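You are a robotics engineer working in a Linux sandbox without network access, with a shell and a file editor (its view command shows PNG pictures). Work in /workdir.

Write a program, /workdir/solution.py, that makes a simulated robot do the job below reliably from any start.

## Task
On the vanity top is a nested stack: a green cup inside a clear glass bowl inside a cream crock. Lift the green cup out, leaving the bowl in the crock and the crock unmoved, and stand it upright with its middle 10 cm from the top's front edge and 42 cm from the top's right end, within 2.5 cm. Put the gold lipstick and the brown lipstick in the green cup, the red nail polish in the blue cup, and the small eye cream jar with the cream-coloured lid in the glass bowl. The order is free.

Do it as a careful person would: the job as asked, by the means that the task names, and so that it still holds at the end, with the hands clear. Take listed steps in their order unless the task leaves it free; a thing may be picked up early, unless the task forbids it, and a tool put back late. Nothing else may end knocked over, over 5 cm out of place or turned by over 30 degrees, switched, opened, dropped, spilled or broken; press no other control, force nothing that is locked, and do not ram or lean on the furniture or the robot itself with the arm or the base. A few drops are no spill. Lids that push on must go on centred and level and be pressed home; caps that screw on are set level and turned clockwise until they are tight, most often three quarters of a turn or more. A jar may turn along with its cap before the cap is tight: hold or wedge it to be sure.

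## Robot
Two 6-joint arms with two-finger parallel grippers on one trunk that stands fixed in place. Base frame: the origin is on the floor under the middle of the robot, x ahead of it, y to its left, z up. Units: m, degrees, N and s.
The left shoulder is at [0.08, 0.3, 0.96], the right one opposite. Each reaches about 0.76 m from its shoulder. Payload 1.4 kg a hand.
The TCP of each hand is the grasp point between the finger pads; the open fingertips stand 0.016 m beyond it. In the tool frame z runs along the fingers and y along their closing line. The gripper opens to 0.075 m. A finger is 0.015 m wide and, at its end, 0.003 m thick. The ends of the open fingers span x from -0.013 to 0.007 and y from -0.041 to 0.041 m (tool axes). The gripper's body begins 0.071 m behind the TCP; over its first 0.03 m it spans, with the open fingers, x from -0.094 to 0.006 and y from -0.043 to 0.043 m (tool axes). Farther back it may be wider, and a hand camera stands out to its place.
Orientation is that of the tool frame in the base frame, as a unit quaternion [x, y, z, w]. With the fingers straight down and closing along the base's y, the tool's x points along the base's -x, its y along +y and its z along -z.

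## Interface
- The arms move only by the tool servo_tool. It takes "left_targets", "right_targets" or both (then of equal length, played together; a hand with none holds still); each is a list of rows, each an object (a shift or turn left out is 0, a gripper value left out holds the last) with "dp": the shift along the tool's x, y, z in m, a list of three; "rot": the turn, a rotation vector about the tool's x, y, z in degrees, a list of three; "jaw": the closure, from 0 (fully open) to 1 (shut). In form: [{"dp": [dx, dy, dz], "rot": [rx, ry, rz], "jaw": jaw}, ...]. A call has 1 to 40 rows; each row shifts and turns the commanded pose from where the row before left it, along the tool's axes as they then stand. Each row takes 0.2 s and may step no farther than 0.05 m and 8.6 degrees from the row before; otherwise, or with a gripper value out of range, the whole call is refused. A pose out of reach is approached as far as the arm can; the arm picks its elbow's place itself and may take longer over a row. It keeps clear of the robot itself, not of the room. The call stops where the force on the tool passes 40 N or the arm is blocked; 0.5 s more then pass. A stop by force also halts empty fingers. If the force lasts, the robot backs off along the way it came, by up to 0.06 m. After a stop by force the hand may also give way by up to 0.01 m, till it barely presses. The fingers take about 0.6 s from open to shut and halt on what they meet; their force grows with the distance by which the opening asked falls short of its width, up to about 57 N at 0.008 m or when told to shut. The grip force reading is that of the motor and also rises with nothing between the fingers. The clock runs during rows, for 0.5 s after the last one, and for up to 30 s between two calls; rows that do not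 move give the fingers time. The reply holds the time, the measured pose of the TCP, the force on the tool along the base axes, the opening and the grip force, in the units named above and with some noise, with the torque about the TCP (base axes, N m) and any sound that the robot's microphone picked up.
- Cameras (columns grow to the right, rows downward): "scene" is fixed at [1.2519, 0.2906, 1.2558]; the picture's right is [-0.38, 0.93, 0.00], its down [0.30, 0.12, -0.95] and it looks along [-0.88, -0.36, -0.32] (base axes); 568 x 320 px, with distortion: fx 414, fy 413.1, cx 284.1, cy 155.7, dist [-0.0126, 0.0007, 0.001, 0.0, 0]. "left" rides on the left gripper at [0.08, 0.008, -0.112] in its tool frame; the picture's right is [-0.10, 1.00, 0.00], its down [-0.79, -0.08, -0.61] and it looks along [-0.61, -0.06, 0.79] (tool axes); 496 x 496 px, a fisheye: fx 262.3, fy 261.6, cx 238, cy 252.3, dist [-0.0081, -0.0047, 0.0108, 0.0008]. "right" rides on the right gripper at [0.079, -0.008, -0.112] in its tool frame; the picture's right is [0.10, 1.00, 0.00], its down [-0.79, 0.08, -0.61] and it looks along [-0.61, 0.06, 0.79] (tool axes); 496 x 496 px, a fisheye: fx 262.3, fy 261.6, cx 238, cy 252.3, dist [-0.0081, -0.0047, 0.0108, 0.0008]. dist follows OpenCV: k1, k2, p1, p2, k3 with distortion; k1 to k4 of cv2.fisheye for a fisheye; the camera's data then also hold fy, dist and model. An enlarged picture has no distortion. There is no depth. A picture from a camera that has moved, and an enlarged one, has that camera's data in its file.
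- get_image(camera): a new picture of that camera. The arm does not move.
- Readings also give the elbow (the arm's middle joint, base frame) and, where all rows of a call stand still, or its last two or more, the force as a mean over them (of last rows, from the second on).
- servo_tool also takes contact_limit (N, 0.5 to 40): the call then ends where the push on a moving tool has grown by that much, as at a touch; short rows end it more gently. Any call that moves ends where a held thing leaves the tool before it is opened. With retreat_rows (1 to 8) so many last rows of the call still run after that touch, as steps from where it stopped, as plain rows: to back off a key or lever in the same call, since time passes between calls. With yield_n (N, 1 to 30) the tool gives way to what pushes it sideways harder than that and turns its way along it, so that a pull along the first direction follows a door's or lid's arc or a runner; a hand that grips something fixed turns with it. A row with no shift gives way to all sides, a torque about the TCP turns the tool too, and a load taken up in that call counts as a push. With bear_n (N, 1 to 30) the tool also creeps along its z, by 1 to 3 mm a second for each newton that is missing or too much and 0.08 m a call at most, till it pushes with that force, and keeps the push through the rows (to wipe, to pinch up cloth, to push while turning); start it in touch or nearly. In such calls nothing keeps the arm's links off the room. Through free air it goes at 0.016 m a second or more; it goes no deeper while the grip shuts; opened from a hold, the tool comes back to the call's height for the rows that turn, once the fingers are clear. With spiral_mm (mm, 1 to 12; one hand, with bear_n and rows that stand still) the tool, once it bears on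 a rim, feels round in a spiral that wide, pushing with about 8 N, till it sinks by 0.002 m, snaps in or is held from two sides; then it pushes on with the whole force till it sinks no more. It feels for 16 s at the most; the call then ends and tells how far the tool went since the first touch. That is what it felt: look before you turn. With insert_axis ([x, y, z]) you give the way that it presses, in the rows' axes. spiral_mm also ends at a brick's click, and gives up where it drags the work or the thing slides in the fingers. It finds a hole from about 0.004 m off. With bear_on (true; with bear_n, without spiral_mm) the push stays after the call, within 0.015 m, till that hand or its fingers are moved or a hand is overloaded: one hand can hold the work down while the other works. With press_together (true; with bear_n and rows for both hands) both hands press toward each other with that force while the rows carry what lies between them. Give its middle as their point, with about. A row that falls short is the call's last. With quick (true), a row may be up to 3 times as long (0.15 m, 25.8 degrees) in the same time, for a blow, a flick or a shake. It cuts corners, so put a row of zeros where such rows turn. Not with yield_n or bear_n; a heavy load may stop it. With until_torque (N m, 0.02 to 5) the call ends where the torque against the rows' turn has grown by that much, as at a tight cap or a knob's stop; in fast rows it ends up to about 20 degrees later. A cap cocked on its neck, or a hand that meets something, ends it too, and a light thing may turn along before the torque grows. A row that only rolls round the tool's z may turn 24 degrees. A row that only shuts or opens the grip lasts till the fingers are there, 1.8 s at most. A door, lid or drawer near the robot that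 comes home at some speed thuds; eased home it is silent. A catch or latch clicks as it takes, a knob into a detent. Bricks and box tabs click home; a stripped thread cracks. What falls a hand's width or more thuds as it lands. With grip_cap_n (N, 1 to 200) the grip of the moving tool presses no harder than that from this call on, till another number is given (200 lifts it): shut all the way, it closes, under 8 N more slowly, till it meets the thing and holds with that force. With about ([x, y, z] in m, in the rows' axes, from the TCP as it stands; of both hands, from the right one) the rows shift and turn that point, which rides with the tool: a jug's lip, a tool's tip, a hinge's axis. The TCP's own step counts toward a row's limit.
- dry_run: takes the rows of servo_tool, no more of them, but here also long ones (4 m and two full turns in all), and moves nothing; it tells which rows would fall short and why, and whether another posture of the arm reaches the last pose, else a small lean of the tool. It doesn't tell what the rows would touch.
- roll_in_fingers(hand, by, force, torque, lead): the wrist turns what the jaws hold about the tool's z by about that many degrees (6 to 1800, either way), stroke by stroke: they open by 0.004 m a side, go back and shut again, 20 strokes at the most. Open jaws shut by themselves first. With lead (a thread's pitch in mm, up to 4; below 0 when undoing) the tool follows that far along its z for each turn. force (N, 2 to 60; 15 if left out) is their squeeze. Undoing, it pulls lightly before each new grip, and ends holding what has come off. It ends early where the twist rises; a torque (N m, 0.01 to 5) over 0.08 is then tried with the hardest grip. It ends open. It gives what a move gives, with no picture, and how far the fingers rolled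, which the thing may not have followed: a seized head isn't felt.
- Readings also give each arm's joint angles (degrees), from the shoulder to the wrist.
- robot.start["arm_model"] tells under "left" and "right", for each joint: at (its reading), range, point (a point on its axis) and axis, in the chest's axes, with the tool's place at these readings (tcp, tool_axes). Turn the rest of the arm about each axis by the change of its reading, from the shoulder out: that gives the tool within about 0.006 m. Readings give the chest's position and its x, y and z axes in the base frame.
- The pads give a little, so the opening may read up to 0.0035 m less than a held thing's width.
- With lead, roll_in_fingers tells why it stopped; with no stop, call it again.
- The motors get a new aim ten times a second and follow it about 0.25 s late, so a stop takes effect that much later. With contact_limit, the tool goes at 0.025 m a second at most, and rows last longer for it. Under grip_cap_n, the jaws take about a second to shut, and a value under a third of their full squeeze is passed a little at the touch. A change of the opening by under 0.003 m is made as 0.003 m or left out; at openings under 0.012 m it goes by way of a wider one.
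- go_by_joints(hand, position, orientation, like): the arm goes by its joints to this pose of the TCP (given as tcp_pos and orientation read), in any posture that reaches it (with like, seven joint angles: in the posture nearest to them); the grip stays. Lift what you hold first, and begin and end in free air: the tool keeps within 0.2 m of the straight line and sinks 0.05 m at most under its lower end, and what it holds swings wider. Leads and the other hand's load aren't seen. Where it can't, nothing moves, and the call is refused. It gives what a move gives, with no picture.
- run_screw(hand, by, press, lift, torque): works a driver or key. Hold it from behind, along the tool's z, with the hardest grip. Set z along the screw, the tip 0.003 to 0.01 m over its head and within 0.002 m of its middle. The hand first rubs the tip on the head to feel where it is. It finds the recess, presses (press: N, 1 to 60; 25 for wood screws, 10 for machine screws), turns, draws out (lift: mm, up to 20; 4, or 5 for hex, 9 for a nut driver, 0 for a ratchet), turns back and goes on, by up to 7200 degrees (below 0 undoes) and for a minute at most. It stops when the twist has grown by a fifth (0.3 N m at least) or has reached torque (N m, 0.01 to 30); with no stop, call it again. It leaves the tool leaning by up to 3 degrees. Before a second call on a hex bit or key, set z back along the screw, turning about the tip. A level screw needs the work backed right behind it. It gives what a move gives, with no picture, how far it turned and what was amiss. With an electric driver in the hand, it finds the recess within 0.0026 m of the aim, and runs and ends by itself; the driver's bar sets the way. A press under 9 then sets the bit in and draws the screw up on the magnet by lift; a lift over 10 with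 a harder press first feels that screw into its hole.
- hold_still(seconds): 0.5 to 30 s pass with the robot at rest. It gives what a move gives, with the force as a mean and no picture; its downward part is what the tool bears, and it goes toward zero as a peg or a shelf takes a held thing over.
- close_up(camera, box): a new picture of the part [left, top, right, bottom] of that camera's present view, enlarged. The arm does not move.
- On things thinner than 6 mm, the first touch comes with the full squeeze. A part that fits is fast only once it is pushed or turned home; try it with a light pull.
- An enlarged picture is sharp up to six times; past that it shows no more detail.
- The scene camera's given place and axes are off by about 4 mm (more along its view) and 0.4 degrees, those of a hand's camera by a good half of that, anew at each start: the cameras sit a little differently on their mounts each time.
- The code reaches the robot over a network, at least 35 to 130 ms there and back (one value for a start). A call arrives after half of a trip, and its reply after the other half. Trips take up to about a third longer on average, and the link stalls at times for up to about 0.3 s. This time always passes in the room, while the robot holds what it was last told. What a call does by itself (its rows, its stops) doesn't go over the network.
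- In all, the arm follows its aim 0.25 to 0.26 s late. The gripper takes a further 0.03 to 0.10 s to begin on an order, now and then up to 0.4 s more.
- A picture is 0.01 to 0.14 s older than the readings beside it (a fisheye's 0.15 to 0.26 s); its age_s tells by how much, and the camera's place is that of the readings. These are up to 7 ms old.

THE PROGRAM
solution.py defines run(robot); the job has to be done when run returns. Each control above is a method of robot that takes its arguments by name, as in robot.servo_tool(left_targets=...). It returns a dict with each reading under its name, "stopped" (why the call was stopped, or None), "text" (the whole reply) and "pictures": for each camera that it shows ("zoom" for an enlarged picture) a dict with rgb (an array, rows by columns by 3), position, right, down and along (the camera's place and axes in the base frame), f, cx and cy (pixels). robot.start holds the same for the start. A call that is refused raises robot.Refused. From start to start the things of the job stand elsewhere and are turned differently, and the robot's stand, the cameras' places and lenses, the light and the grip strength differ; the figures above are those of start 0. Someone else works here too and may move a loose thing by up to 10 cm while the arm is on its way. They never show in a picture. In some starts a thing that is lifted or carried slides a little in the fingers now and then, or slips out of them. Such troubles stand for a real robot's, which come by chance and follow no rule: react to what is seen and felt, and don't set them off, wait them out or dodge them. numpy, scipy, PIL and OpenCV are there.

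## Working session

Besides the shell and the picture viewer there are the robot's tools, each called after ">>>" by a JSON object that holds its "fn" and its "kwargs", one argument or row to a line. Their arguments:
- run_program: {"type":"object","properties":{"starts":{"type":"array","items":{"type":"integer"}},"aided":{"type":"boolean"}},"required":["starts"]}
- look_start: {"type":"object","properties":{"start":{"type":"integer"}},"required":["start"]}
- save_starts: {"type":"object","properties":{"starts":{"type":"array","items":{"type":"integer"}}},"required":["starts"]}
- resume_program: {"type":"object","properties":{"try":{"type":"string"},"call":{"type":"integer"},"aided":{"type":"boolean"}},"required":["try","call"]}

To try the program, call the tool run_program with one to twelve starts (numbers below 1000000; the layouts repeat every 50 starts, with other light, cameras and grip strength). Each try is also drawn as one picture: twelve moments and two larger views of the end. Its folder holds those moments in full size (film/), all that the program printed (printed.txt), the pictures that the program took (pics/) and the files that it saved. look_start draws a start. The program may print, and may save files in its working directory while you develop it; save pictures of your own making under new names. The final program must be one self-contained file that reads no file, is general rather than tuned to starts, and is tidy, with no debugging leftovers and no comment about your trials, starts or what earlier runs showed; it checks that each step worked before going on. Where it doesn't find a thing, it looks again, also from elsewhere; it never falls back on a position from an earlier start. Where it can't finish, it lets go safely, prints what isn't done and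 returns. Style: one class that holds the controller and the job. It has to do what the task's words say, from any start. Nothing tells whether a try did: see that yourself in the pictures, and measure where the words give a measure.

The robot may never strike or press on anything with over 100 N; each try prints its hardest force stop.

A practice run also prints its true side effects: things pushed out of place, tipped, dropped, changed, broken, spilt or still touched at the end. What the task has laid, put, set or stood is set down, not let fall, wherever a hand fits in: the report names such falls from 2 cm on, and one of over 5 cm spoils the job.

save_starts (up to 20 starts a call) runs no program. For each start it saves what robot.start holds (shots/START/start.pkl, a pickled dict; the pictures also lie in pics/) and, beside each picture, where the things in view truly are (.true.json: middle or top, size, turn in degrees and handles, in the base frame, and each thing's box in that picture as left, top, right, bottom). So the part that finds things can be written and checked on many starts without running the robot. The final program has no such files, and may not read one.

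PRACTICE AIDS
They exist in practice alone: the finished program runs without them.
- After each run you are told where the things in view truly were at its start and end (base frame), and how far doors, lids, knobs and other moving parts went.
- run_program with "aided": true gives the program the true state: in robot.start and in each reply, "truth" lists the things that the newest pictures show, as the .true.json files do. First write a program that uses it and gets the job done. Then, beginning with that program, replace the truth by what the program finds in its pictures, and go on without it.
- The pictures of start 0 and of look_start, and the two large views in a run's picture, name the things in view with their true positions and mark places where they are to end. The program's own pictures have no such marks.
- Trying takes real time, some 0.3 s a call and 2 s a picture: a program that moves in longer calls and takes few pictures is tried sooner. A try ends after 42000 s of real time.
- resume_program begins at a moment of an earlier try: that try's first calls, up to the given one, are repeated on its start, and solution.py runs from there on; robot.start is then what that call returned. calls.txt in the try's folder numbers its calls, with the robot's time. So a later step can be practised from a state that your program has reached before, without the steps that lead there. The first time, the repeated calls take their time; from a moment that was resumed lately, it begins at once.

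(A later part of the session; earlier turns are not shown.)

```bash
cd /workdir/dev; ls; wc -l vis.py mot.py job.py; cat build.sh; cat job.py
```

```text
D.pkl
b1.py
b2.py
b3.py
base.py
build.sh
c1.py
c2.py
cams_011_start0.pkl
cams_012_start0.pkl
cams_012_start1.pkl
cols.py
core.py
d1.py
dbg.py
e1.py
e2.py
e3.py
e4.py
ed.py
f1.py
f2.py
f3.py
fz.py
g1.py
g2.py
job.py
job_v019.py
k1.py
k2.py
k3.py
kin.py
l1.py
l2.py
l3.py
lib.py
mont.py
mot.py
p1.py
r1.py
r2.py
reach.py
s1.py
sm.py
sn009.pkl
t1.py
t2.py
t3.py
t4.py
t5.py
t6.py
tr.py
util.py
vis.py
vt.py
vv.py
x0.py
x1.py
x2.py
x3.py
x4.py
z1.py
z2.py
  556 vis.py
  245 mot.py
  720 job.py
 1521 total
#!/bin/bash
cd /workdir/dev
( cat vis.py; echo; echo; cat mot.py; echo; echo; cat job.py ) > core.py
if [ -n "$1" ]; then cat core.py dbg.py x0.py $1 > ../solution.py; else cp core.py ../solution.py; fi
cat core.py dbg.py | sed "s#open('log.txt', 'w')#open('/dev/stdout','a')#" > lib.py
GOAL = np.array([0.10, 0.42, 0.0])
# heights of the grip on the thing, the point of the pads that meets its axis, and the opening before
GRIPS = {
    "green cup": Record(heights=(0.068, 0.077), pad=(-0.002, 0.0, 0.005), opening=WIDE),
    "gold lipstick": Record(heights=(0.052, 0.061), pad=(0.0, 0.0, 0.006), opening=0.048),
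    "brown lipstick": Record(heights=(0.052, 0.061), pad=(0.0, 0.0, 0.006), opening=0.048),
    "nail polish": Record(heights=(0.058,), pad=(0.0, 0.0, 0.006), opening=0.046),
    "jar": Record(heights=(0.030,), pad=(0.0, 0.0, 0.005), opening=0.064),
}
GRIP_FORCE = 25
RELEASE = 0.008
PLAY = 0.005
CONVINCING = 0.55
CHORES = {"nail polish": "blue cup", "green cup": None, "gold lipstick": "green cup",
          "brown lipstick": "green cup", "jar": "crock"}
PLACES = {None: "at its place", "blue cup": "in the blue cup", "green cup": "in the green cup", "crock": "in the glass bowl"}
STRIKING = ["blue cup", "nail polish", "gold lipstick", "brown lipstick"]
NAMES = ["crock", "green cup", *STRIKING, "jar"]


def lies(thing):
    return bool(thing.rot[2, 2] < 0.6)


def spot_of(place):
    return place.body.pos + place.body.rot @ place.offset


class VanityJob:
    def __init__(self, robot):
        self.robot = robot
        self.arms = [make_arm(robot.start, name) for name in ("left", "right")]
        self.scene = make_view(robot.start["pictures"]["scene"]).camera
        self.scene.name = "scene"
        self.belief = make_belief((self.scene, [0.005] * 3 + [0.007] * 3),
                                  *((arm, [PLAY] * 6 + [0.045] * 6 + [0.004] * 3) for arm in self.arms))
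        self.things, self.top, self.whites, self.busy = {}, None, {}, self.arms[0]
        self.doubts, self.tries = dict.fromkeys(NAMES, 0), dict.fromkeys(CHORES, 0)
        self.read(robot.start)
        for arm in self.arms:
            arm.sent = arm.seen_at = arm.angles

    # Moving the arms

    def read(self, reply):
        for arm in self.arms:
            angles = np.radians(reply[arm.name + "_joint angles"])[JOINTS]
            read = frame(reply[arm.name + "_tcp_pos"], Rotation.from_quat(reply[arm.name + "_orientation"]).as_matrix())
            tool, jacobian, _ = chain(arm, angles, true=False)
            weighted = jacobian.T * [25, 25, 25, 0.25, 0.25, 0.25]
            arm.angles = angles + np.linalg.solve(weighted @ jacobian + np.eye(6), weighted @ difference(read, tool))
            arm.opening = reply[arm.name + "_width"]

    def anchor(self, arm, angles):
        """Go to a posture by an absolute command, from which later rows are reckoned."""
        pose = chain(arm, angles, true=False)[0]
        self.read(self.robot.go_by_joints(hand=arm.name, position=pose[:3, 3].tolist(),
                                          orientation=Rotation.from_matrix(pose[:3, :3]).as_quat().tolist(),
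                                          like=np.insert(np.degrees(angles), 2, 0.0).tolist()))
        arm.sent, arm.anchored = angles, True

    def send(self, arm, commands, jaw=None, **options):
        """Play joint commands as rows of the tool servo."""
        commands = np.vstack([arm.sent, commands])
        poses = chain(arm, commands, true=False)[0]
        strides = np.linalg.norm(difference(poses[1:], poses[:-1]).reshape(-1, 2, 3), axis=2) / [0.035, 0.11]
        commands = np.vstack([np.linspace(start, end, 2 + int(stride.max()))[1:]
                              for start, end, stride in zip(commands, commands[1:], strides)])
        poses = chain(arm, np.vstack([arm.sent, commands]), true=False)[0]
        steps = np.linalg.inv(poses[:-1]) @ poses[1:]
        rows = [{"dp": step[:3, 3].tolist(), "rot": np.degrees(rotvec_of(step[:3, :3])).tolist()} for step in steps]
        if jaw is not None:
            rows[0]["jaw"] = jaw
        for k in range(0, len(rows), 40):
            reply = self.robot.servo_tool(**{arm.name + "_targets": rows[k:k + 40]}, **options)
            self.read(reply)
            arm.sent = commands[:k + 40][-1]
            if reply["stopped"]:
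                arm.sent, arm.anchored = arm.angles, False
                raise RuntimeError(f"the {arm.name} arm stopped: {reply['stopped']}")
        if arm.held and arm.opening < arm.grasp.width - 0.006:
            raise RuntimeError(f"the {arm.held.name} has left the fingers")

    def drive(self, arm, path, pace=0.025):
        """Follow joint waypoints, leading each joint by what its friction and the load hold back."""
        commands, here = [], arm.angles
        lead = arm.sent - arm.angles - arm.load * sag(arm, here)
        for goal in path:
            move, grip = goal - here, friction(arm, goal)
            way = np.sign(move) * (np.abs(move) > 0.001)
            stuck = np.clip(way * lead, grip, 1.6 * grip) if np.abs(move).max() < 0.015 else grip
            lead = np.where(way == 0, np.clip(lead, -0.7 * grip, 0.7 * grip), way * stuck)
            tools = chain(arm, np.linspace(here, goal, 9))[0]
            stride = np.linalg.norm(difference(tools[1:], tools[:-1]).reshape(-1, 2, 3), axis=2).max(axis=0)
            count = max(8 * stride[0] / pace, 8 * stride[1] / 0.09, np.abs(move).max() / (4 * pace))
            steps = np.linspace(here, goal, 2 + int(count))[1:]
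            commands += list(steps + lead + arm.load * sag(arm, steps))
            here = goal
        self.send(arm, np.clip(commands + commands[-1:] * 2, arm.low - 0.02, arm.high + 0.04))
        if way[ELBOW]:
            self.learn_lag(arm, lead, way != 0)

    @staticmethod
    def learn_lag(arm, lead, moved):
        """Put what the joints lag beyond `lead` down to the load, and to the servo's aim falling short of ours."""
        causes, doubt = np.c_[sag(arm, arm.angles), stretch(arm)], np.diag([arm.load_doubt, 0.001 ** 2])
        lag = arm.sent - arm.angles - lead - arm.load * causes[:, 0]
        spread = causes[moved] @ doubt @ causes[moved].T + 0.005 ** 2 * np.eye(moved.sum())
        gain = doubt @ causes[moved].T @ np.linalg.inv(spread)
        more, short = gain @ lag[moved]
        arm.load, arm.sent = np.clip(arm.load + more, 0.0, 6.0), arm.sent - short * causes[:, 1]
        arm.load_doubt *= 1 - gain[0] @ causes[moved, 0]

    def slide(self, arm, poses, pace=0.008):
        """Move the tool through poses that lie close together."""
        self.drive(arm, [reach(arm, pose) for pose in poses], pace)

    def settle(self, arm, pose, tolerance=0.0012, nudges=6):
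        """Nudge the tool onto a pose; the last millimetres with the wrist, whose steps are finest."""
        goal = reach(arm, pose)
        for nudge in range(nudges):
            tool, jacobian, _ = chain(arm, arm.angles)
            error = difference(chain(arm, goal)[0], tool)
            off = np.abs(error[:3] @ tool[:3, :3])
            if nudge > 1 and off.max() > 0.012:
                raise RuntimeError(f"something is in the way of the {arm.name} hand")
            if off[:2].max() > 0.007 or off[2] > 0.002 + tolerance or np.linalg.norm(error[3:]) > 0.05:
                self.drive(arm, [goal], 0.008)
            elif off[0] > 1.5 * tolerance or off[1] > tolerance:
                wrist = np.linalg.lstsq(jacobian[:3, 3:5], error[:3], rcond=None)[0]
                self.drive(arm, [arm.angles + np.r_[0, 0, 0, wrist, 0]])
            else:
                return

    def jaws(self, arm, opening):
        self.send(arm, [arm.sent] * (7 if opening == 0 else 3), jaw=1 - opening / WIDE, grip_cap_n=GRIP_FORCE)

    def room(self, opening, without=None, load=None, landing=0.0):
        """What a hand with this opening and load has to keep clear of."""
        for thing in self.things.values():
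            if thing.within:
                set_pose(thing, pose_of(self.things[thing.within]) @ thing.seat)
        things = [thing for thing in self.things.values() if not without or without.name not in (thing.name, thing.within)]
        return Record(opening=opening, things=things, top=self.top, floor=TOP_Z, landing=landing,
                      load=np.zeros((0, 3)) if load is None else load)

    def room_for(self, arm):
        return self.room(arm.opening, arm.held, carried(arm.grasp.seat, skin(arm.held)) if arm.held else None)

    def travel(self, arm, goal):
        if np.abs(goal - arm.angles).max() > 0.03:
            path = route(arm, goal, self.room_for(arm))
            if path is None:
                raise RuntimeError(f"no free way for the {arm.name} arm")
            self.drive(arm, path)

    def park(self, but=None):
        for arm in self.arms:
            if arm is not but:
                self.travel(arm, parked(arm))

    def raise_hands(self):
        for arm in self.arms:
            self.slide(arm, strokes(tool_of(arm)[None], 0.1 * UP, [4.0])[0, 1:], pace=0.025)
            self.anchor(arm, parked(arm))

    # Seeing

    def loose_things(self):
        """The things that rest in the open, rather than in a hand or in the vessel that they are meant for."""
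        held = [arm.held.name for arm in self.arms if arm.held]
        return [thing for thing in self.things.values() if not thing.within and thing.name not in held]

    def landmarks(self, but=None):
        return [thing for thing in self.loose_things() if not thing.lost and thing.name != but]

    def missing(self):
        return [name for name in NAMES if name not in self.things or self.things[name].lost]

    def middle(self):
        return np.mean([thing.pos for thing in self.loose_things()] or WORK_AREA, axis=0) * [1, 1, 0] + TOP_Z * UP

    def scene_view(self):
        """A picture from the fixed camera, enlarged about the things once any is known."""
        if self.things:
            whole = make_view(self.robot.start["pictures"]["scene"], self.scene)
            margin = 0.16 if self.missing() else 0.06
            around = box((-margin, margin), (-margin, margin), (0.0, 0.1))
            spots = project(whole, np.vstack([thing.pos + around for thing in self.things.values()]))
            corners = np.clip([spots.min(axis=0), spots.max(axis=0)], 0, whole.clear.shape[::-1]).astype(int)
            picture = self.robot.close_up(camera="scene", box=corners.ravel().tolist())["pictures"]["zoom"]
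        else:
            picture = self.robot.get_image(camera="scene")["pictures"]["scene"]
        view = make_view(picture, self.scene)
        balance(view, white_of(view, self.middle()))
        self.register(view)
        return view

    def hand_view(self, arm):
        """A picture from the hand, without the hand itself; its camera is where the arm's model expects it."""
        view = make_view(self.robot.get_image(camera=arm.name)["pictures"][arm.name])
        tool = tool_of(arm)
        set_pose(view.camera, tool @ arm.lens)
        balance(view, self.whites.setdefault(arm.name, white_of(view, self.middle())))
        if not arm.calibrated and arm.opening > WIDE - 0.002:
            self.calibrate_lens(arm, view)
            set_pose(view.camera, tool @ arm.lens)
        mask_solids(view, [carried(tool, solid) for solid in hand_solids(arm.opening)], 3)
        self.expect(arm, view, PLAY)
        return view

    def expect(self, arm, view, play):
        """Enter a hand's camera in the belief, tied to its arm's errors, of which the play changes with posture."""
        kept = 0.85 * np.exp(-np.linalg.norm(arm.angles - arm.seen_at))
        fading = np.r_[[kept] * 6, [1.0] * 9]
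        arm.errors, arm.seen_at = fading * arm.errors, arm.angles
        admit(self.belief, arm, [play * np.sqrt(1 - kept ** 2)] * 6 + [5e-4] * 6 + [1e-4] * 3, arm, np.diag(fading))
        tool, jacobian, _ = chain(arm, arm.angles)
        camera = set_pose(view.camera, tool @ arm.lens)
        jacobian = np.c_[jacobian, jacobian, np.eye(6, 3)]
        jacobian[:3] += np.cross(jacobian[3:].T, camera.pos - tool[:3, 3]).T
        admit(self.belief, camera, [3e-4] * 3 + [1e-3] * 3, arm, jacobian)

    @staticmethod
    def calibrate_lens(arm, view):
        """Find the camera's true place on the hand from where it sees the open fingertips."""
        fingers = Record(name="fingers", pos=np.zeros(3), opening=arm.opening, trace=trace_fingers)
        camera = set_pose(view.camera, arm.lens)
        fit([view], [fingers], make_belief((camera, [0.0025] * 3 + [0.002] * 3)), [12, 8, 5, 3, 3])
        edges = edge_evidence(view, fingers, [], 2)
        if (edges.strength.max(axis=1) > 0.3).mean() > 0.7:
            arm.lens, arm.calibrated = pose_of(camera), True

    def register(self, view, astray=0.0, needed=None):
        """Update the belief from the things that a picture bears out, if they outweigh those that it doesn't."""
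        landmarks = self.landmarks()
        for thing in landmarks:
            loosen(self.belief, thing, on_top(0.003 if thing is needed else 0.0005))
        before = [(body, dict(vars(body))) for body in (self.belief, *self.belief.bodies.values())]
        things = landmarks
        for _ in range(2):
            fit([view], things, self.belief, [24] * (astray > 0) + [16, 10, 6, 4, 3], landmarks,
                aim_roughly(view, things, astray) if astray else None)
            seen, borne = np.reshape([agreement(view, thing, self.landmarks(thing.name)) for thing in landmarks], (-1, 2)).T
            view.found = {t.name: (a, b) for t, a, b in zip(landmarks, seen, borne)}
            fitting = [thing for thing, stray in zip(landmarks, (seen > 0.2) & (borne < 0.4)) if not stray]
            convincing = seen @ (borne > 0.5) >= 0.5 * seen.sum()
            if convincing and len(fitting) >= len(things):
                return True
            for body, state in before:
                vars(body).update(state)
            things = fitting
        return False

    def glance(self, arm, needed=None):
        """A picture from the hand at close quarters, or None if it doesn't fit what is known."""
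        view = self.hand_view(arm)
        if arm.held:
            self.check_hold(arm, view)
        return view if self.register(view, 0.0, needed) or needed and self.register(view, 0.05, needed) else None

    def doubt(self, view):
        """Give up the things that a picture contradicts or shows better elsewhere; nested things go together."""
< truncated lines 337-521 >
... place with this hold (the tool's pose in the thing's frame)."""
        vessel, spot = place.vessel, spot_of(place)
        ahead = unit(np.cross(hold[:3, 1], UP))
        hold = frame(rot=[ahead, np.cross(UP, ahead), UP]) @ hold
        outward = spot - arm.points[0]
        radii, bearings = choices((0.008, 0.014), np.radians(np.arange(0, 360, 45)))
        offsets = np.r_[np.zeros((1, 3)), np.c_[radii * np.cos(bearings), radii * np.sin(bearings), 0 * radii]]
        tilts = [-36, -28, -21, -14, -7, 0, 7, 14] if vessel else [-12, -9, -6, -3, 0, 3] * (not thing.inverted)
        if thing.name in PATCHES and (not vessel or vessel.radius > thing.height):
            tilts.append(-90)
        swing, tilt, lean, drop, k = choices(
            (-30, -15, 0, 15, 30), tilts, (0, 12),
            (-0.003, 0.004, 0.01, 0.015, 0.022, 0.034) if vessel else (-0.003,), range(len(offsets) if vessel else 1))
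        flat = tilt == -90
        swing = np.where(flat, 3 * swing, swing)
        lift = drop + np.where(flat, thing.radius, profile(thing)[1][0] * np.abs(np.sin(np.radians(tilt))))
        heading = spun(2, np.degrees(np.arctan2(outward[1], outward[0])) + swing)
        feet = offsets[k] - np.outer(flat, [thing.height / 2, 0.0, 0.0])
        resting = frame(spot + lift[:, None] * UP) @ heading @ frame(feet) @ spun(1, -tilt)
        rise = vessel.height - VESSELS[vessel.name].floor + 0.018 - drop if vessel else 0.03 - drop
        base = np.where(flat, 25 - np.abs(swing) / 9, (tilt / (9 if vessel else 2)) ** 2 + (swing / 40) ** 2)
        base += (lean / 12) ** 2 + ((drop + 0.003) / 0.01) ** 2 + (drop / 0.018) ** 4
        if vessel:
            inside = [other for other in self.things.values() if other.within == vessel.name and other.name != thing.name]
            if list(CHORES.values()).count(vessel.name) > len(inside) + 1:
                base += 10 * (tilt * offsets[k, 0] > -0.05)
            elif not inside:
                base += 6 * (k > 0)
            base[distance(carried(resting, skin(thing)[::3]), vessel).min(axis=1) < 0] = np.inf
            swept = carried(resting, np.outer(np.linspace(0.005, thing.height, 15), UP))
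            for other in inside:
                base += ((thing.radius + 0.003 - distance(swept, other).min(axis=1)).clip(0) / 0.0035) ** 2
        paths = strokes(resting, rise[:, None] * UP, lean) @ hold
        width = 2 * np.interp(hold[2, 3], *profile(thing))
        room = self.room(min(width + RELEASE, WIDE), thing, carried(np.linalg.inv(hold), skin(thing)), 0.025)
        cost = rate(arm, paths, changed(room, floor=TOP_Z - 0.008 * (-90 in tilts)), base)
        best = cost.argmin()
        return Record(cost=cost[best], path=frame(-spot) @ paths[best], foot=resting[best, :3, 3] - spot, touches=drop[best] < 0, note=(swing[best], tilt[best], lean[best], drop[best], k[best]))

    def grasps(self, arm, thing, anywhere):
        """For each way to hold a thing, the cheapest way in and the way up; a lying thing swivels as the fingers shut."""
        grip, lying = GRIPS[thing.name], lies(thing)
        pad = np.array([0.0, 0.0, max(FINGER[-1, 0] - 0.4 * thing.radius, 0.005)] if lying else grip.pad)
        rims = [other.pos[2] + other.height for other in self.landmarks(thing.name)
                if np.linalg.norm((other.pos - thing.pos)[:2]) < other.radius]
        rise = max(rims, default=thing.pos[2] + 0.01) - thing.pos[2] + 0.016
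        outward = unit((thing.pos - arm.points[0]) * [1, 1, 0])
        spin, lean, swivel = choices(np.arange(0, 360, 5), (0, 10), (-25, 0, 25) if lying else (0,))
        heights = thing.height * np.array([0.8, 0.5, 0.2]) if anywhere else grip.heights
        for pitch, height in zip(*choices(np.arange(50, 141, 10) if lying else np.arange(10, 83, 4), heights)):
            hold = frame(height * UP) @ spun(1, 180.0 - pitch) @ frame(-pad)
            poses = pose_of(thing) @ spun(2, spin) @ hold @ spun(2, swivel)
            inward, upward = strokes(poses, -0.05 * poses[:, :3, 2], 0 * lean), strokes(poses, rise * UP, lean)
            facing, roll = np.cross(poses[:, :3, 1], UP) @ outward, poses[:, 2, 1]
            base = (pitch / 55) ** 2 + (lean / 10) ** 2 + (roll / 0.2) ** 2 + (swivel / 8) ** 2 + abs(height - heights[0]) / 0.009
            base += 8 * thing.inverted
            base = np.where(poses[:, 2, 2] < -0.5, base, np.inf) if lying else np.where(facing > 0.5, base + 4 * (1 - facing), np.inf)
            floor = TOP_Z - 0.005 * lying
            cost = rate(arm, inward, changed(self.room(grip.opening, thing), floor=floor), base)
            load = carried(np.linalg.inv(hold), skin(thing))
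            cost = rate(arm, upward, changed(self.room(2 * thing.radius, thing, load, 0.025), floor=floor), cost)
            best = cost.argmin()
            yield Record(cost=cost[best], arm=arm, thing=thing, hold=hold, pad=pad, swivel=swivel[best], inward=frame(-thing.pos) @ inward[best],
                         upward=frame(-thing.pos) @ upward[best], note=(pitch, height, np.degrees(np.arcsin(roll[best])).round(), swivel[best], lean[best]))

    def plan_grasp(self, thing, place):
        """The grasp that best suits both the picking up and the setting down; a lying thing may go either end first."""
        ways_up = [thing] + [other_end_down(thing)] * lies(thing)
        anywhere = lies(thing) and (not place.vessel or place.vessel.radius > thing.height)
        options = [option for arm in self.arms for way_up in ways_up for option in self.grasps(arm, way_up, anywhere)]
        chosen, least = None, 60.0 if lies(thing) else np.inf
        for option in sorted(options, key=lambda option: option.cost):
            if option.cost + 1 < least:
                option.release = self.plan_release(option.arm, option.thing, option.hold, place)
                if option.cost + option.release.cost < least:
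                    chosen, least = option, option.cost + option.release.cost
        return chosen and changed(chosen, place=place)

    def choose(self, thing):
        """The plan to carry a thing to its place; failing that, to set aside what hinders the green cup, or the thing."""
        place = self.place_for(thing)
        ends = np.array([thing.pos, spot_of(place)]) + 0.02 * UP
        gaps = {other.name: distance(ends, other).min() for other in self.landmarks() if other.name in PATCHES}
        movable = [self.things[name] for name in sorted(gaps, key=gaps.get) if gaps[name] < 0.09 and not place.vessel]
        asides = [(load, aside) for load in movable + [thing] for aside in itertools.islice(self.places_aside(load), 2)]
        for load, target in [(thing, place)] + asides:
            plan = self.plan_grasp(load, target)
            if plan:
                return plan
        raise RuntimeError(f"no way to carry the {thing.name}")

    # Handling

    def pick(self, plan):
        arm, thing, planned = plan.arm, self.things[plan.thing.name], plan.thing.rot
        opening = GRIPS[thing.name].opening
        if plan.thing is not thing:
            self.enter(plan.thing, LYING)

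        def along(path):
            return frame(thing.pos, thing.rot @ planned.T if planned[2, 2] < 0.6 else np.eye(3)) @ path

        self.park(but=arm)
        self.jaws(arm, opening)
        self.travel(arm, reach(arm, along(plan.inward[-1])))
        self.look(arm, thing)
        self.slide(arm, along(plan.inward[[3, 2]]))
        self.look(arm, thing)
        self.settle(arm, along(plan.inward[2]))
        self.slide(arm, along(plan.inward[[1, 0]]), 0.005)
        self.settle(arm, along(plan.inward[0]), nudges=3)
        self.jaws(arm, 0.0)
        if not 2 * np.interp(plan.hold[2, 3], *profile(thing)) - 0.006 < arm.opening < 2 * thing.radius + 0.003:
            self.jaws(arm, opening)
            thing.lost = True
            raise RuntimeError(f"the fingers missed the {thing.name}")
        seat = spun(2, plan.swivel) @ np.linalg.inv(tool_of(arm)) @ pose_of(thing)
        arm.grasp = Record(seat=seat, width=arm.opening, pad=plan.pad)
        arm.held, arm.load, arm.load_doubt = thing, 0.0, (thing.radius * thing.height / 0.0016) ** 2
        upward = along(plan.upward)
        self.slide(arm, upward[1:3])
        self.slide(arm, upward[3:])
        self.settle(arm, upward[-1], 0.004)
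        self.look(arm)

    def way_down(self, arm, place):
        plan = self.plan_release(arm, arm.held, np.linalg.inv(arm.grasp.seat), place)
        if not np.isfinite(plan.cost):
            raise RuntimeError(f"no way to set the {arm.held.name} down")
        return plan

    def put(self, arm, place):
        thing, vessel = arm.held, place.vessel

        def down(stages):
            slid = (plan.path[0] @ arm.grasp.seat)[:3, 3] - plan.foot
            return frame(spot_of(place) - slid) @ plan.path[stages]

        plan = self.way_down(arm, place)
        self.travel(arm, reach(arm, down(4)))
        self.look(arm, vessel)
        plan = self.way_down(arm, place)
        self.settle(arm, down(4), 0.003)
        self.slide(arm, down([3, 2]))
        self.look(arm, vessel)
        self.settle(arm, down(2), 0.002)
        self.slide(arm, down([1]), 0.005)
        self.settle(arm, down(1), 0.002, nudges=3)
        arm.load_doubt = 0.0
        self.slide(arm, down([0]), 0.004)
        if plan.touches or (tool_of(arm) - down(0))[2, 3] > 0.003:
            arm.load *= not plan.touches
            self.slide(arm, down([0]), 0.002)
        if (tool_of(arm) - down(0))[2, 3] > 0.02:
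            raise RuntimeError(f"something is in the way of the {thing.name}")
        self.let_go(arm, place)
        self.back_off(arm)

    def let_go(self, arm, place):
        """Open the fingers; should they jam against a vessel's wall, ease them off it and open them higher up."""
        thing = set_pose(arm.held, tool_of(arm) @ arm.grasp.seat)
        thing.pos[2], thing.lost = spot_of(place)[2] + thing.radius * lies(thing), True
        arm.held, arm.load = None, 0.0
        if place.vessel:
            thing.within, thing.seat = place.vessel.name, np.linalg.inv(pose_of(place.vessel)) @ pose_of(thing)
            loosen(self.belief, place.vessel, on_top(0.003))
        elif lies(thing):
            self.enter(changed(thing, lost=False), LYING)
        else:
            self.enter(changed(thing, rot=np.eye(3), lost=False), on_top(0.006))
        opening = min(arm.opening + RELEASE, WIDE)
        for _ in range(3):
            self.jaws(arm, opening)
            if arm.opening > opening - 0.002:
                return
            self.jaws(arm, arm.opening - 0.003)
            self.slide(arm, [frame(0.006 * UP) @ tool_of(arm)])

    def back_off(self, arm):
        """Note a thing that has left the fingers, and draw the hand back the freest way."""
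        if arm.held and arm.opening < arm.grasp.width - 0.006:
            set_pose(arm.held, tool_of(arm) @ arm.grasp.seat)
            arm.held.pos[2], arm.held.lost = TOP_Z, True
            arm.held, arm.load, arm.load_doubt = None, 0.0, 0.0
        tool = tool_of(arm)
        back, rise, lean = choices((0.0, 0.02, 0.04, 0.06), (0.0, 0.02, 0.04, 0.06), (0, 8))
        paths = strokes(np.tile(tool, (len(back), 1, 1)), rise[:, None] * UP - back[:, None] * tool[:3, 2], lean)[:, 1:]
        angles, reached = solve(arm, paths.reshape(-1, 4, 4))
        gaps = np.minimum(*clearances(arm, angles, self.room_for(arm))).reshape(len(paths), -1)
        merit = 3 * gaps.min(axis=1).clip(max=0.005) + gaps.clip(max=0.03).mean(axis=1) - 1e-4 * lean
        merit -= ~reached.reshape(gaps.shape).all(axis=1)
        self.drive(arm, angles.reshape(len(paths), -1, 6)[merit.argmax()], 0.008)
        if not arm.anchored:
            self.anchor(arm, arm.angles)

    def attempt(self, step, *arguments):
        """Take a step, and tell whether it went through."""
        try:
            step(*arguments)
            return True
        except (RuntimeError, self.robot.Refused) as mishap:
            print(f"Mishap: {mishap}.")
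            return False

    def recover(self, arm):
        """Draw back after a mishap and, if the hand is still laden, see what has changed."""
        self.back_off(arm)
        if arm.held:
            self.account([view for view in (self.scene_view(), self.glance(arm)) if view])

    def carry(self, thing):
        """Carry out a plan for a thing; if setting it down keeps failing, set it down nearby."""
        plan = self.choose(thing)
        arm = self.busy = plan.arm
        if not self.attempt(self.pick, plan):
            self.attempt(self.recover, arm)
        for place in itertools.chain([plan.place] * 3, self.places_aside(self.things[plan.thing.name])):
            if not arm.held:
                return
            if not self.attempt(self.put, arm, place):
                self.attempt(self.recover, arm)

    def let_down(self, arm):
        """As a last resort, lower the held thing where it is and let go of it."""
        tool = tool_of(arm)
        height = carried(tool @ arm.grasp.seat, skin(arm.held))[:, 2].min() - TOP_Z
        self.attempt(self.slide, arm, strokes(tool[None], -height * UP, [0.0])[0, 1:])
        self.let_go(arm, Record(vessel=None, body=arm.held, offset=np.zeros(3)))
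        self.back_off(arm)

    # The job

    def done(self, name):
        thing = self.things.get(name)
        if not thing or thing.lost:
            return False
        if CHORES[name]:
            return thing.within == CHORES[name]
        return thing.rot[2, 2] > 0.95 and np.linalg.norm(thing.pos - spot_of(self.place_for(thing))) < 0.015

    def ready(self, name):
        """Whether a thing and its vessel are at hand, and the green cup is out of the way where that matters."""
        if {name, CHORES[name]} & set(self.missing()):
            return False
        return CHORES[name] not in ("green cup", "crock") or self.done("green cup")

    def next_chore(self):
        """The first thing that can be seen to; after two tries the others take their turn."""
        waiting = [name for name, tries in self.tries.items() if not self.done(name) and self.ready(name) and tries < 8]
        return self.things[min(waiting, key=lambda name: self.tries[name] // 2)] if waiting and self.top else None

    def last_look(self):
        self.park()
        self.account([self.scene_view()])

    def work(self):
        self.raise_hands()
        self.first_survey()
        while thing := self.next_chore():
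            self.tries[thing.name] += 1
            self.attempt(self.carry, thing)
            if self.busy.held:
                return self.let_down(self.busy)
            self.attempt(self.survey, self.busy, thing.pos)
            if not self.next_chore():
                self.last_look()

    def run(self):
        self.attempt(self.work)
        self.attempt(self.park)
        for name, vessel in CHORES.items():
            if not self.done(name):
                print(f"Not done: the {name} is not {PLACES[vessel]}.")
```

```bash
cd /workdir/dev; sed -n 250,445p job.py
```

```text
            for body, state in before:
                vars(body).update(state)
            things = fitting
        return False

    def glance(self, arm, needed=None):
        """A picture from the hand at close quarters, or None if it doesn't fit what is known."""
        view = self.hand_view(arm)
        if arm.held:
            self.check_hold(arm, view)
        return view if self.register(view, 0.0, needed) or needed and self.register(view, 0.05, needed) else None

    def doubt(self, view):
        """Give up the things that a picture contradicts or shows better elsewhere; nested things go together."""
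        found = [(thing, *agreement(view, thing, self.landmarks(thing.name))) for thing in self.landmarks()]
        for thing, seen, borne in found:
            thing.lost = seen > 0.4 and borne < 0.3
            if self.top and not thing.lost and seen > 0.2 and borne < 0.75:
                rival = self.search_top([view], thing.name)
                thing.lost = rival.score > max(borne + 0.05, 0.7) and np.linalg.norm(rival.thing.pos - thing.pos) > 0.015
        pair = [thing for thing in self.loose_things() if thing.name in ("green cup", "crock")]
        if len(pair) == 2 and np.linalg.norm((pair[0].pos - pair[1].pos)[:2]) < 0.025:
            pair[0].lost = pair[1].lost = pair[0].lost or pair[1].lost

    def look(self, arm, needed=None):
        """Make sure that the things in sight, and the `needed` one above all, are about where they are expected."""
        if needed:
            needed.lost = False
        expected = self.landmarks()
        view = self.glance(arm, needed)
        if view:
            self.doubt(view)
        if needed:
            seen, borne = agreement(view, needed, self.landmarks(needed.name)) if view else (0.0, 0.0)
            if seen < 0.15 or borne < max(0.62 - 0.1 * self.doubts[needed.name], 0.4):
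                needed.lost = True
                self.doubts[needed.name] += 1
        for thing in expected:
            if thing.lost:
                raise RuntimeError(f"the {thing.name} is not where it was")

    def check_hold(self, arm, view):
        """Find how the held thing lies in the fingers, then leave it out of the picture."""
        tool, grasp, others = tool_of(arm), arm.grasp, self.landmarks()
        pad = carried(tool, grasp.pad[None])[0]
        start = tool @ grasp.seat
        slide, pivot = choices(np.arange(-0.02, 0.0101, 0.002), np.arange(-36, 37, 3))
        slid = frame(pad) @ frame(rot=tool[:3, :3]) @ spun(1, pivot) @ frame(rot=tool[:3, :3].T) @ frame(-pad) @ start @ frame(slide[:, None] * UP)
        best = None
        for pose in (start, slid[likeness(view, arm.held, slid[:, :3, 3], slid[:, :3, 2]).argmax()]):
            thing = set_pose(changed(arm.held), pose)
            modes = np.kron(np.eye(2), tool[:3, :3])
            modes[:3, 3:] = np.cross(tool[:3, :3].T, thing.pos - pad).T
            spread = modes @ np.diag([0.002, 0.0007, 0.002, 0.015, 0.05, 0.015]) ** 2 @ modes.T
            fit([view], [thing], make_belief((thing, spread)), [12, 8, 5, 3, 3], others + [thing])
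            seen, borne = agreement(view, thing, others)
            if seen > 0.25 and borne > (best[0] + 0.1 if best else 0.8):
                best = borne, pose_of(thing)
        view.hold = best and best[0]
        if best:
            grasp.seat = np.linalg.inv(tool) @ best[1]
        set_pose(arm.held, tool @ grasp.seat)
        mask_solids(view, [carried(pose_of(arm.held), skin(arm.held))], 4)

    def overview(self, arm, focus, earlier):
        """Look down on `focus` from a place that differs from those of the earlier views."""
        targets = [thing.pos + 0.03 * UP for thing in self.loose_things()] or list(WORK_AREA)
        if not self.top:
            targets += list(self.middle() + box([-0.22, -0.1], [-0.15, 0.0, 0.2], [0.0]))
        self.park(but=arm)
        self.travel(arm, viewpoint(arm, self.room(WIDE), focus, np.array(targets), earlier))
        if not arm.calibrated or arm.opening < WIDE - 0.002:
            self.jaws(arm, WIDE)
        known = arm.name in self.whites
        view = self.hand_view(arm)
        if not (known and self.register(view)):
            self.expect(arm, view, 0.03 if known else PLAY)
            if not self.register(view, 0.17) and len(self.landmarks()) > 2:
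                return None
        return view

    def search_top(self, views, name, lying=False):
        """Search the free part of the top for a thing."""
        model, others = make_thing(name, UP), self.landmarks(name)
        if self.top:
            spots = carried(pose_of(self.top), box(np.arange(0.02, CLUTTER.inward, 0.004), np.arange(0.02, 0.62, 0.004), [0.0]))
        else:
            spots = box(*(np.arange(low, high + 1e-6, 0.004) for low, high in WORK_AREA.T))
        for other in others:
            spots = spots[distance(spots + 0.02 * UP, other, solid=True) > 0.6 * model.radius]
        return search(views, model, resting(model, spots, lying), others)

    def enter(self, thing, spread):
        known = self.things.setdefault(thing.name, thing)
        vars(known).update(vars(thing))
        admit(self.belief, known, spread)

    def search_vessel(self, views, name):
        """Tell whether a thing shows in the vessel that it is meant for, and note how it leans there."""
        thing, vessel = self.things.get(name), self.things.get(CHORES.get(name))
        for view in views if thing and vessel and not vessel.lost else []:
            patch = peek(view, name, vessel)
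            if patch is not None:
                foot = thing.seat[:3, 3] if thing.within else VESSELS[vessel.name].floor * UP
                thing.within, thing.seat, thing.lost = vessel.name, frame(foot, pointing(unit(patch - foot))), False
                return True
        return False

    def seek(self, views, name):
        """Seek a thing in its vessel, else standing on the top, else lying there."""
        if not self.search_vessel(views, name):
            found = self.search_top(views, name)
            if self.top and name in PATCHES and found.score < 0.8:
                lying = self.search_top(views, name, lying=True)
                found = lying if lying.score > found.score + 0.05 else found
            if found.score > CONVINCING:
                self.enter(found.thing, np.add(found.spread, on_top(0.01)))

    def account(self, views):
        """Doubt the things that the newest view contradicts, and seek those that are missing."""
        self.doubt(views[-1])
        sought = self.missing()
        if "green cup" in sought and "crock" in sought:
            stack = self.search_top(views, "stack")
            if stack.score > CONVINCING:
                self.enter(make_thing("crock", stack.thing.pos), on_top(0.02))
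                self.enter(make_thing("green cup", stack.thing.pos + BOWL_FLOOR * UP), on_top(0.02))
        for name in NAMES if self.top else STRIKING:
            if name in self.missing():
                self.seek(views, name)
        if self.missing() != sought:
            fit(views, self.landmarks(), self.belief, [5, 3, 3])

    def find_top(self, views):
        top = find_corner(views, self.landmarks())
        if top:
            fit(views, [top], make_belief((top, [0.01, 0.01, 1e-4, 1e-4, 1e-4, 0.05])), [10, 6, 4, 3], self.landmarks())
            self.top = top
            admit(self.belief, top, [0.01, 0.01, 1e-4, 1e-4, 1e-4, 0.03])
            fit(views, [top], self.belief, [4, 3], self.landmarks())

    def first_survey(self):
        self.account([self.scene_view()])
        views = [self.scene_view()]
        self.account(views)
        for k in range(6):
            view = self.overview(self.arms[1 - k % 2], self.middle(), views)
            views += [view] if view else []
            if not self.top:
                self.find_top(views[1:])
            self.account(views)
            if k and self.top and not self.missing():
                return

    def survey(self, arm, focus):
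        """Look the top over, from ever new places for as long as a thing is missing and not given up."""
        views = []
        for k in range(7):
            if k == 1:
                self.park()
                views.append(self.scene_view())
            else:
                view = self.overview(self.arms[k % 2] if k > 3 else arm, focus, views)
                views += [view] if view else []
            if views:
                self.account(views)
            wanted = [thing for thing in self.things.values() if thing.lost and thing.sought < 7]
            if views and not wanted:
                return
            for thing in wanted:
                thing.sought += 1
                focus = thing.pos

    # Planning

    def place_for(self, thing):
        """Where a thing belongs: on the floor of its vessel, or at the goal on the top."""
        vessel = self.things.get(CHORES[thing.name])
        if vessel:
            return Record(vessel=vessel, body=vessel, offset=VESSELS[vessel.name].floor * UP)
        return Record(vessel=None, body=self.top, offset=GOAL)

    def places_aside(self, thing):
        """A few roomy places on the top, near the robot and away from the goal."""
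        offsets = box(np.arange(0.07, 0.25, 0.01), np.arange(0.07, 0.5, 0.01), [0.0])
        spots = carried(pose_of(self.top), offsets)
        gap = np.linalg.norm(offsets - GOAL, axis=1) - 0.07 * (thing.name != "green cup")
        for other in self.loose_things():
            if other is not thing or not lies(thing):
                gap = np.minimum(gap, distance(spots + 0.01 * UP, other, solid=True))
        far = np.min([np.linalg.norm(spots - arm.points[1], axis=1) for arm in self.arms], axis=0)
        merit = np.minimum(gap - thing.radius, 0.06) - 0.4 * far
        for _ in range(4):
            offset = offsets[merit.argmax()]
            merit[np.linalg.norm(offsets - offset, axis=1) < 0.04] = -np.inf
            yield Record(vessel=None, body=self.top, offset=offset)
```

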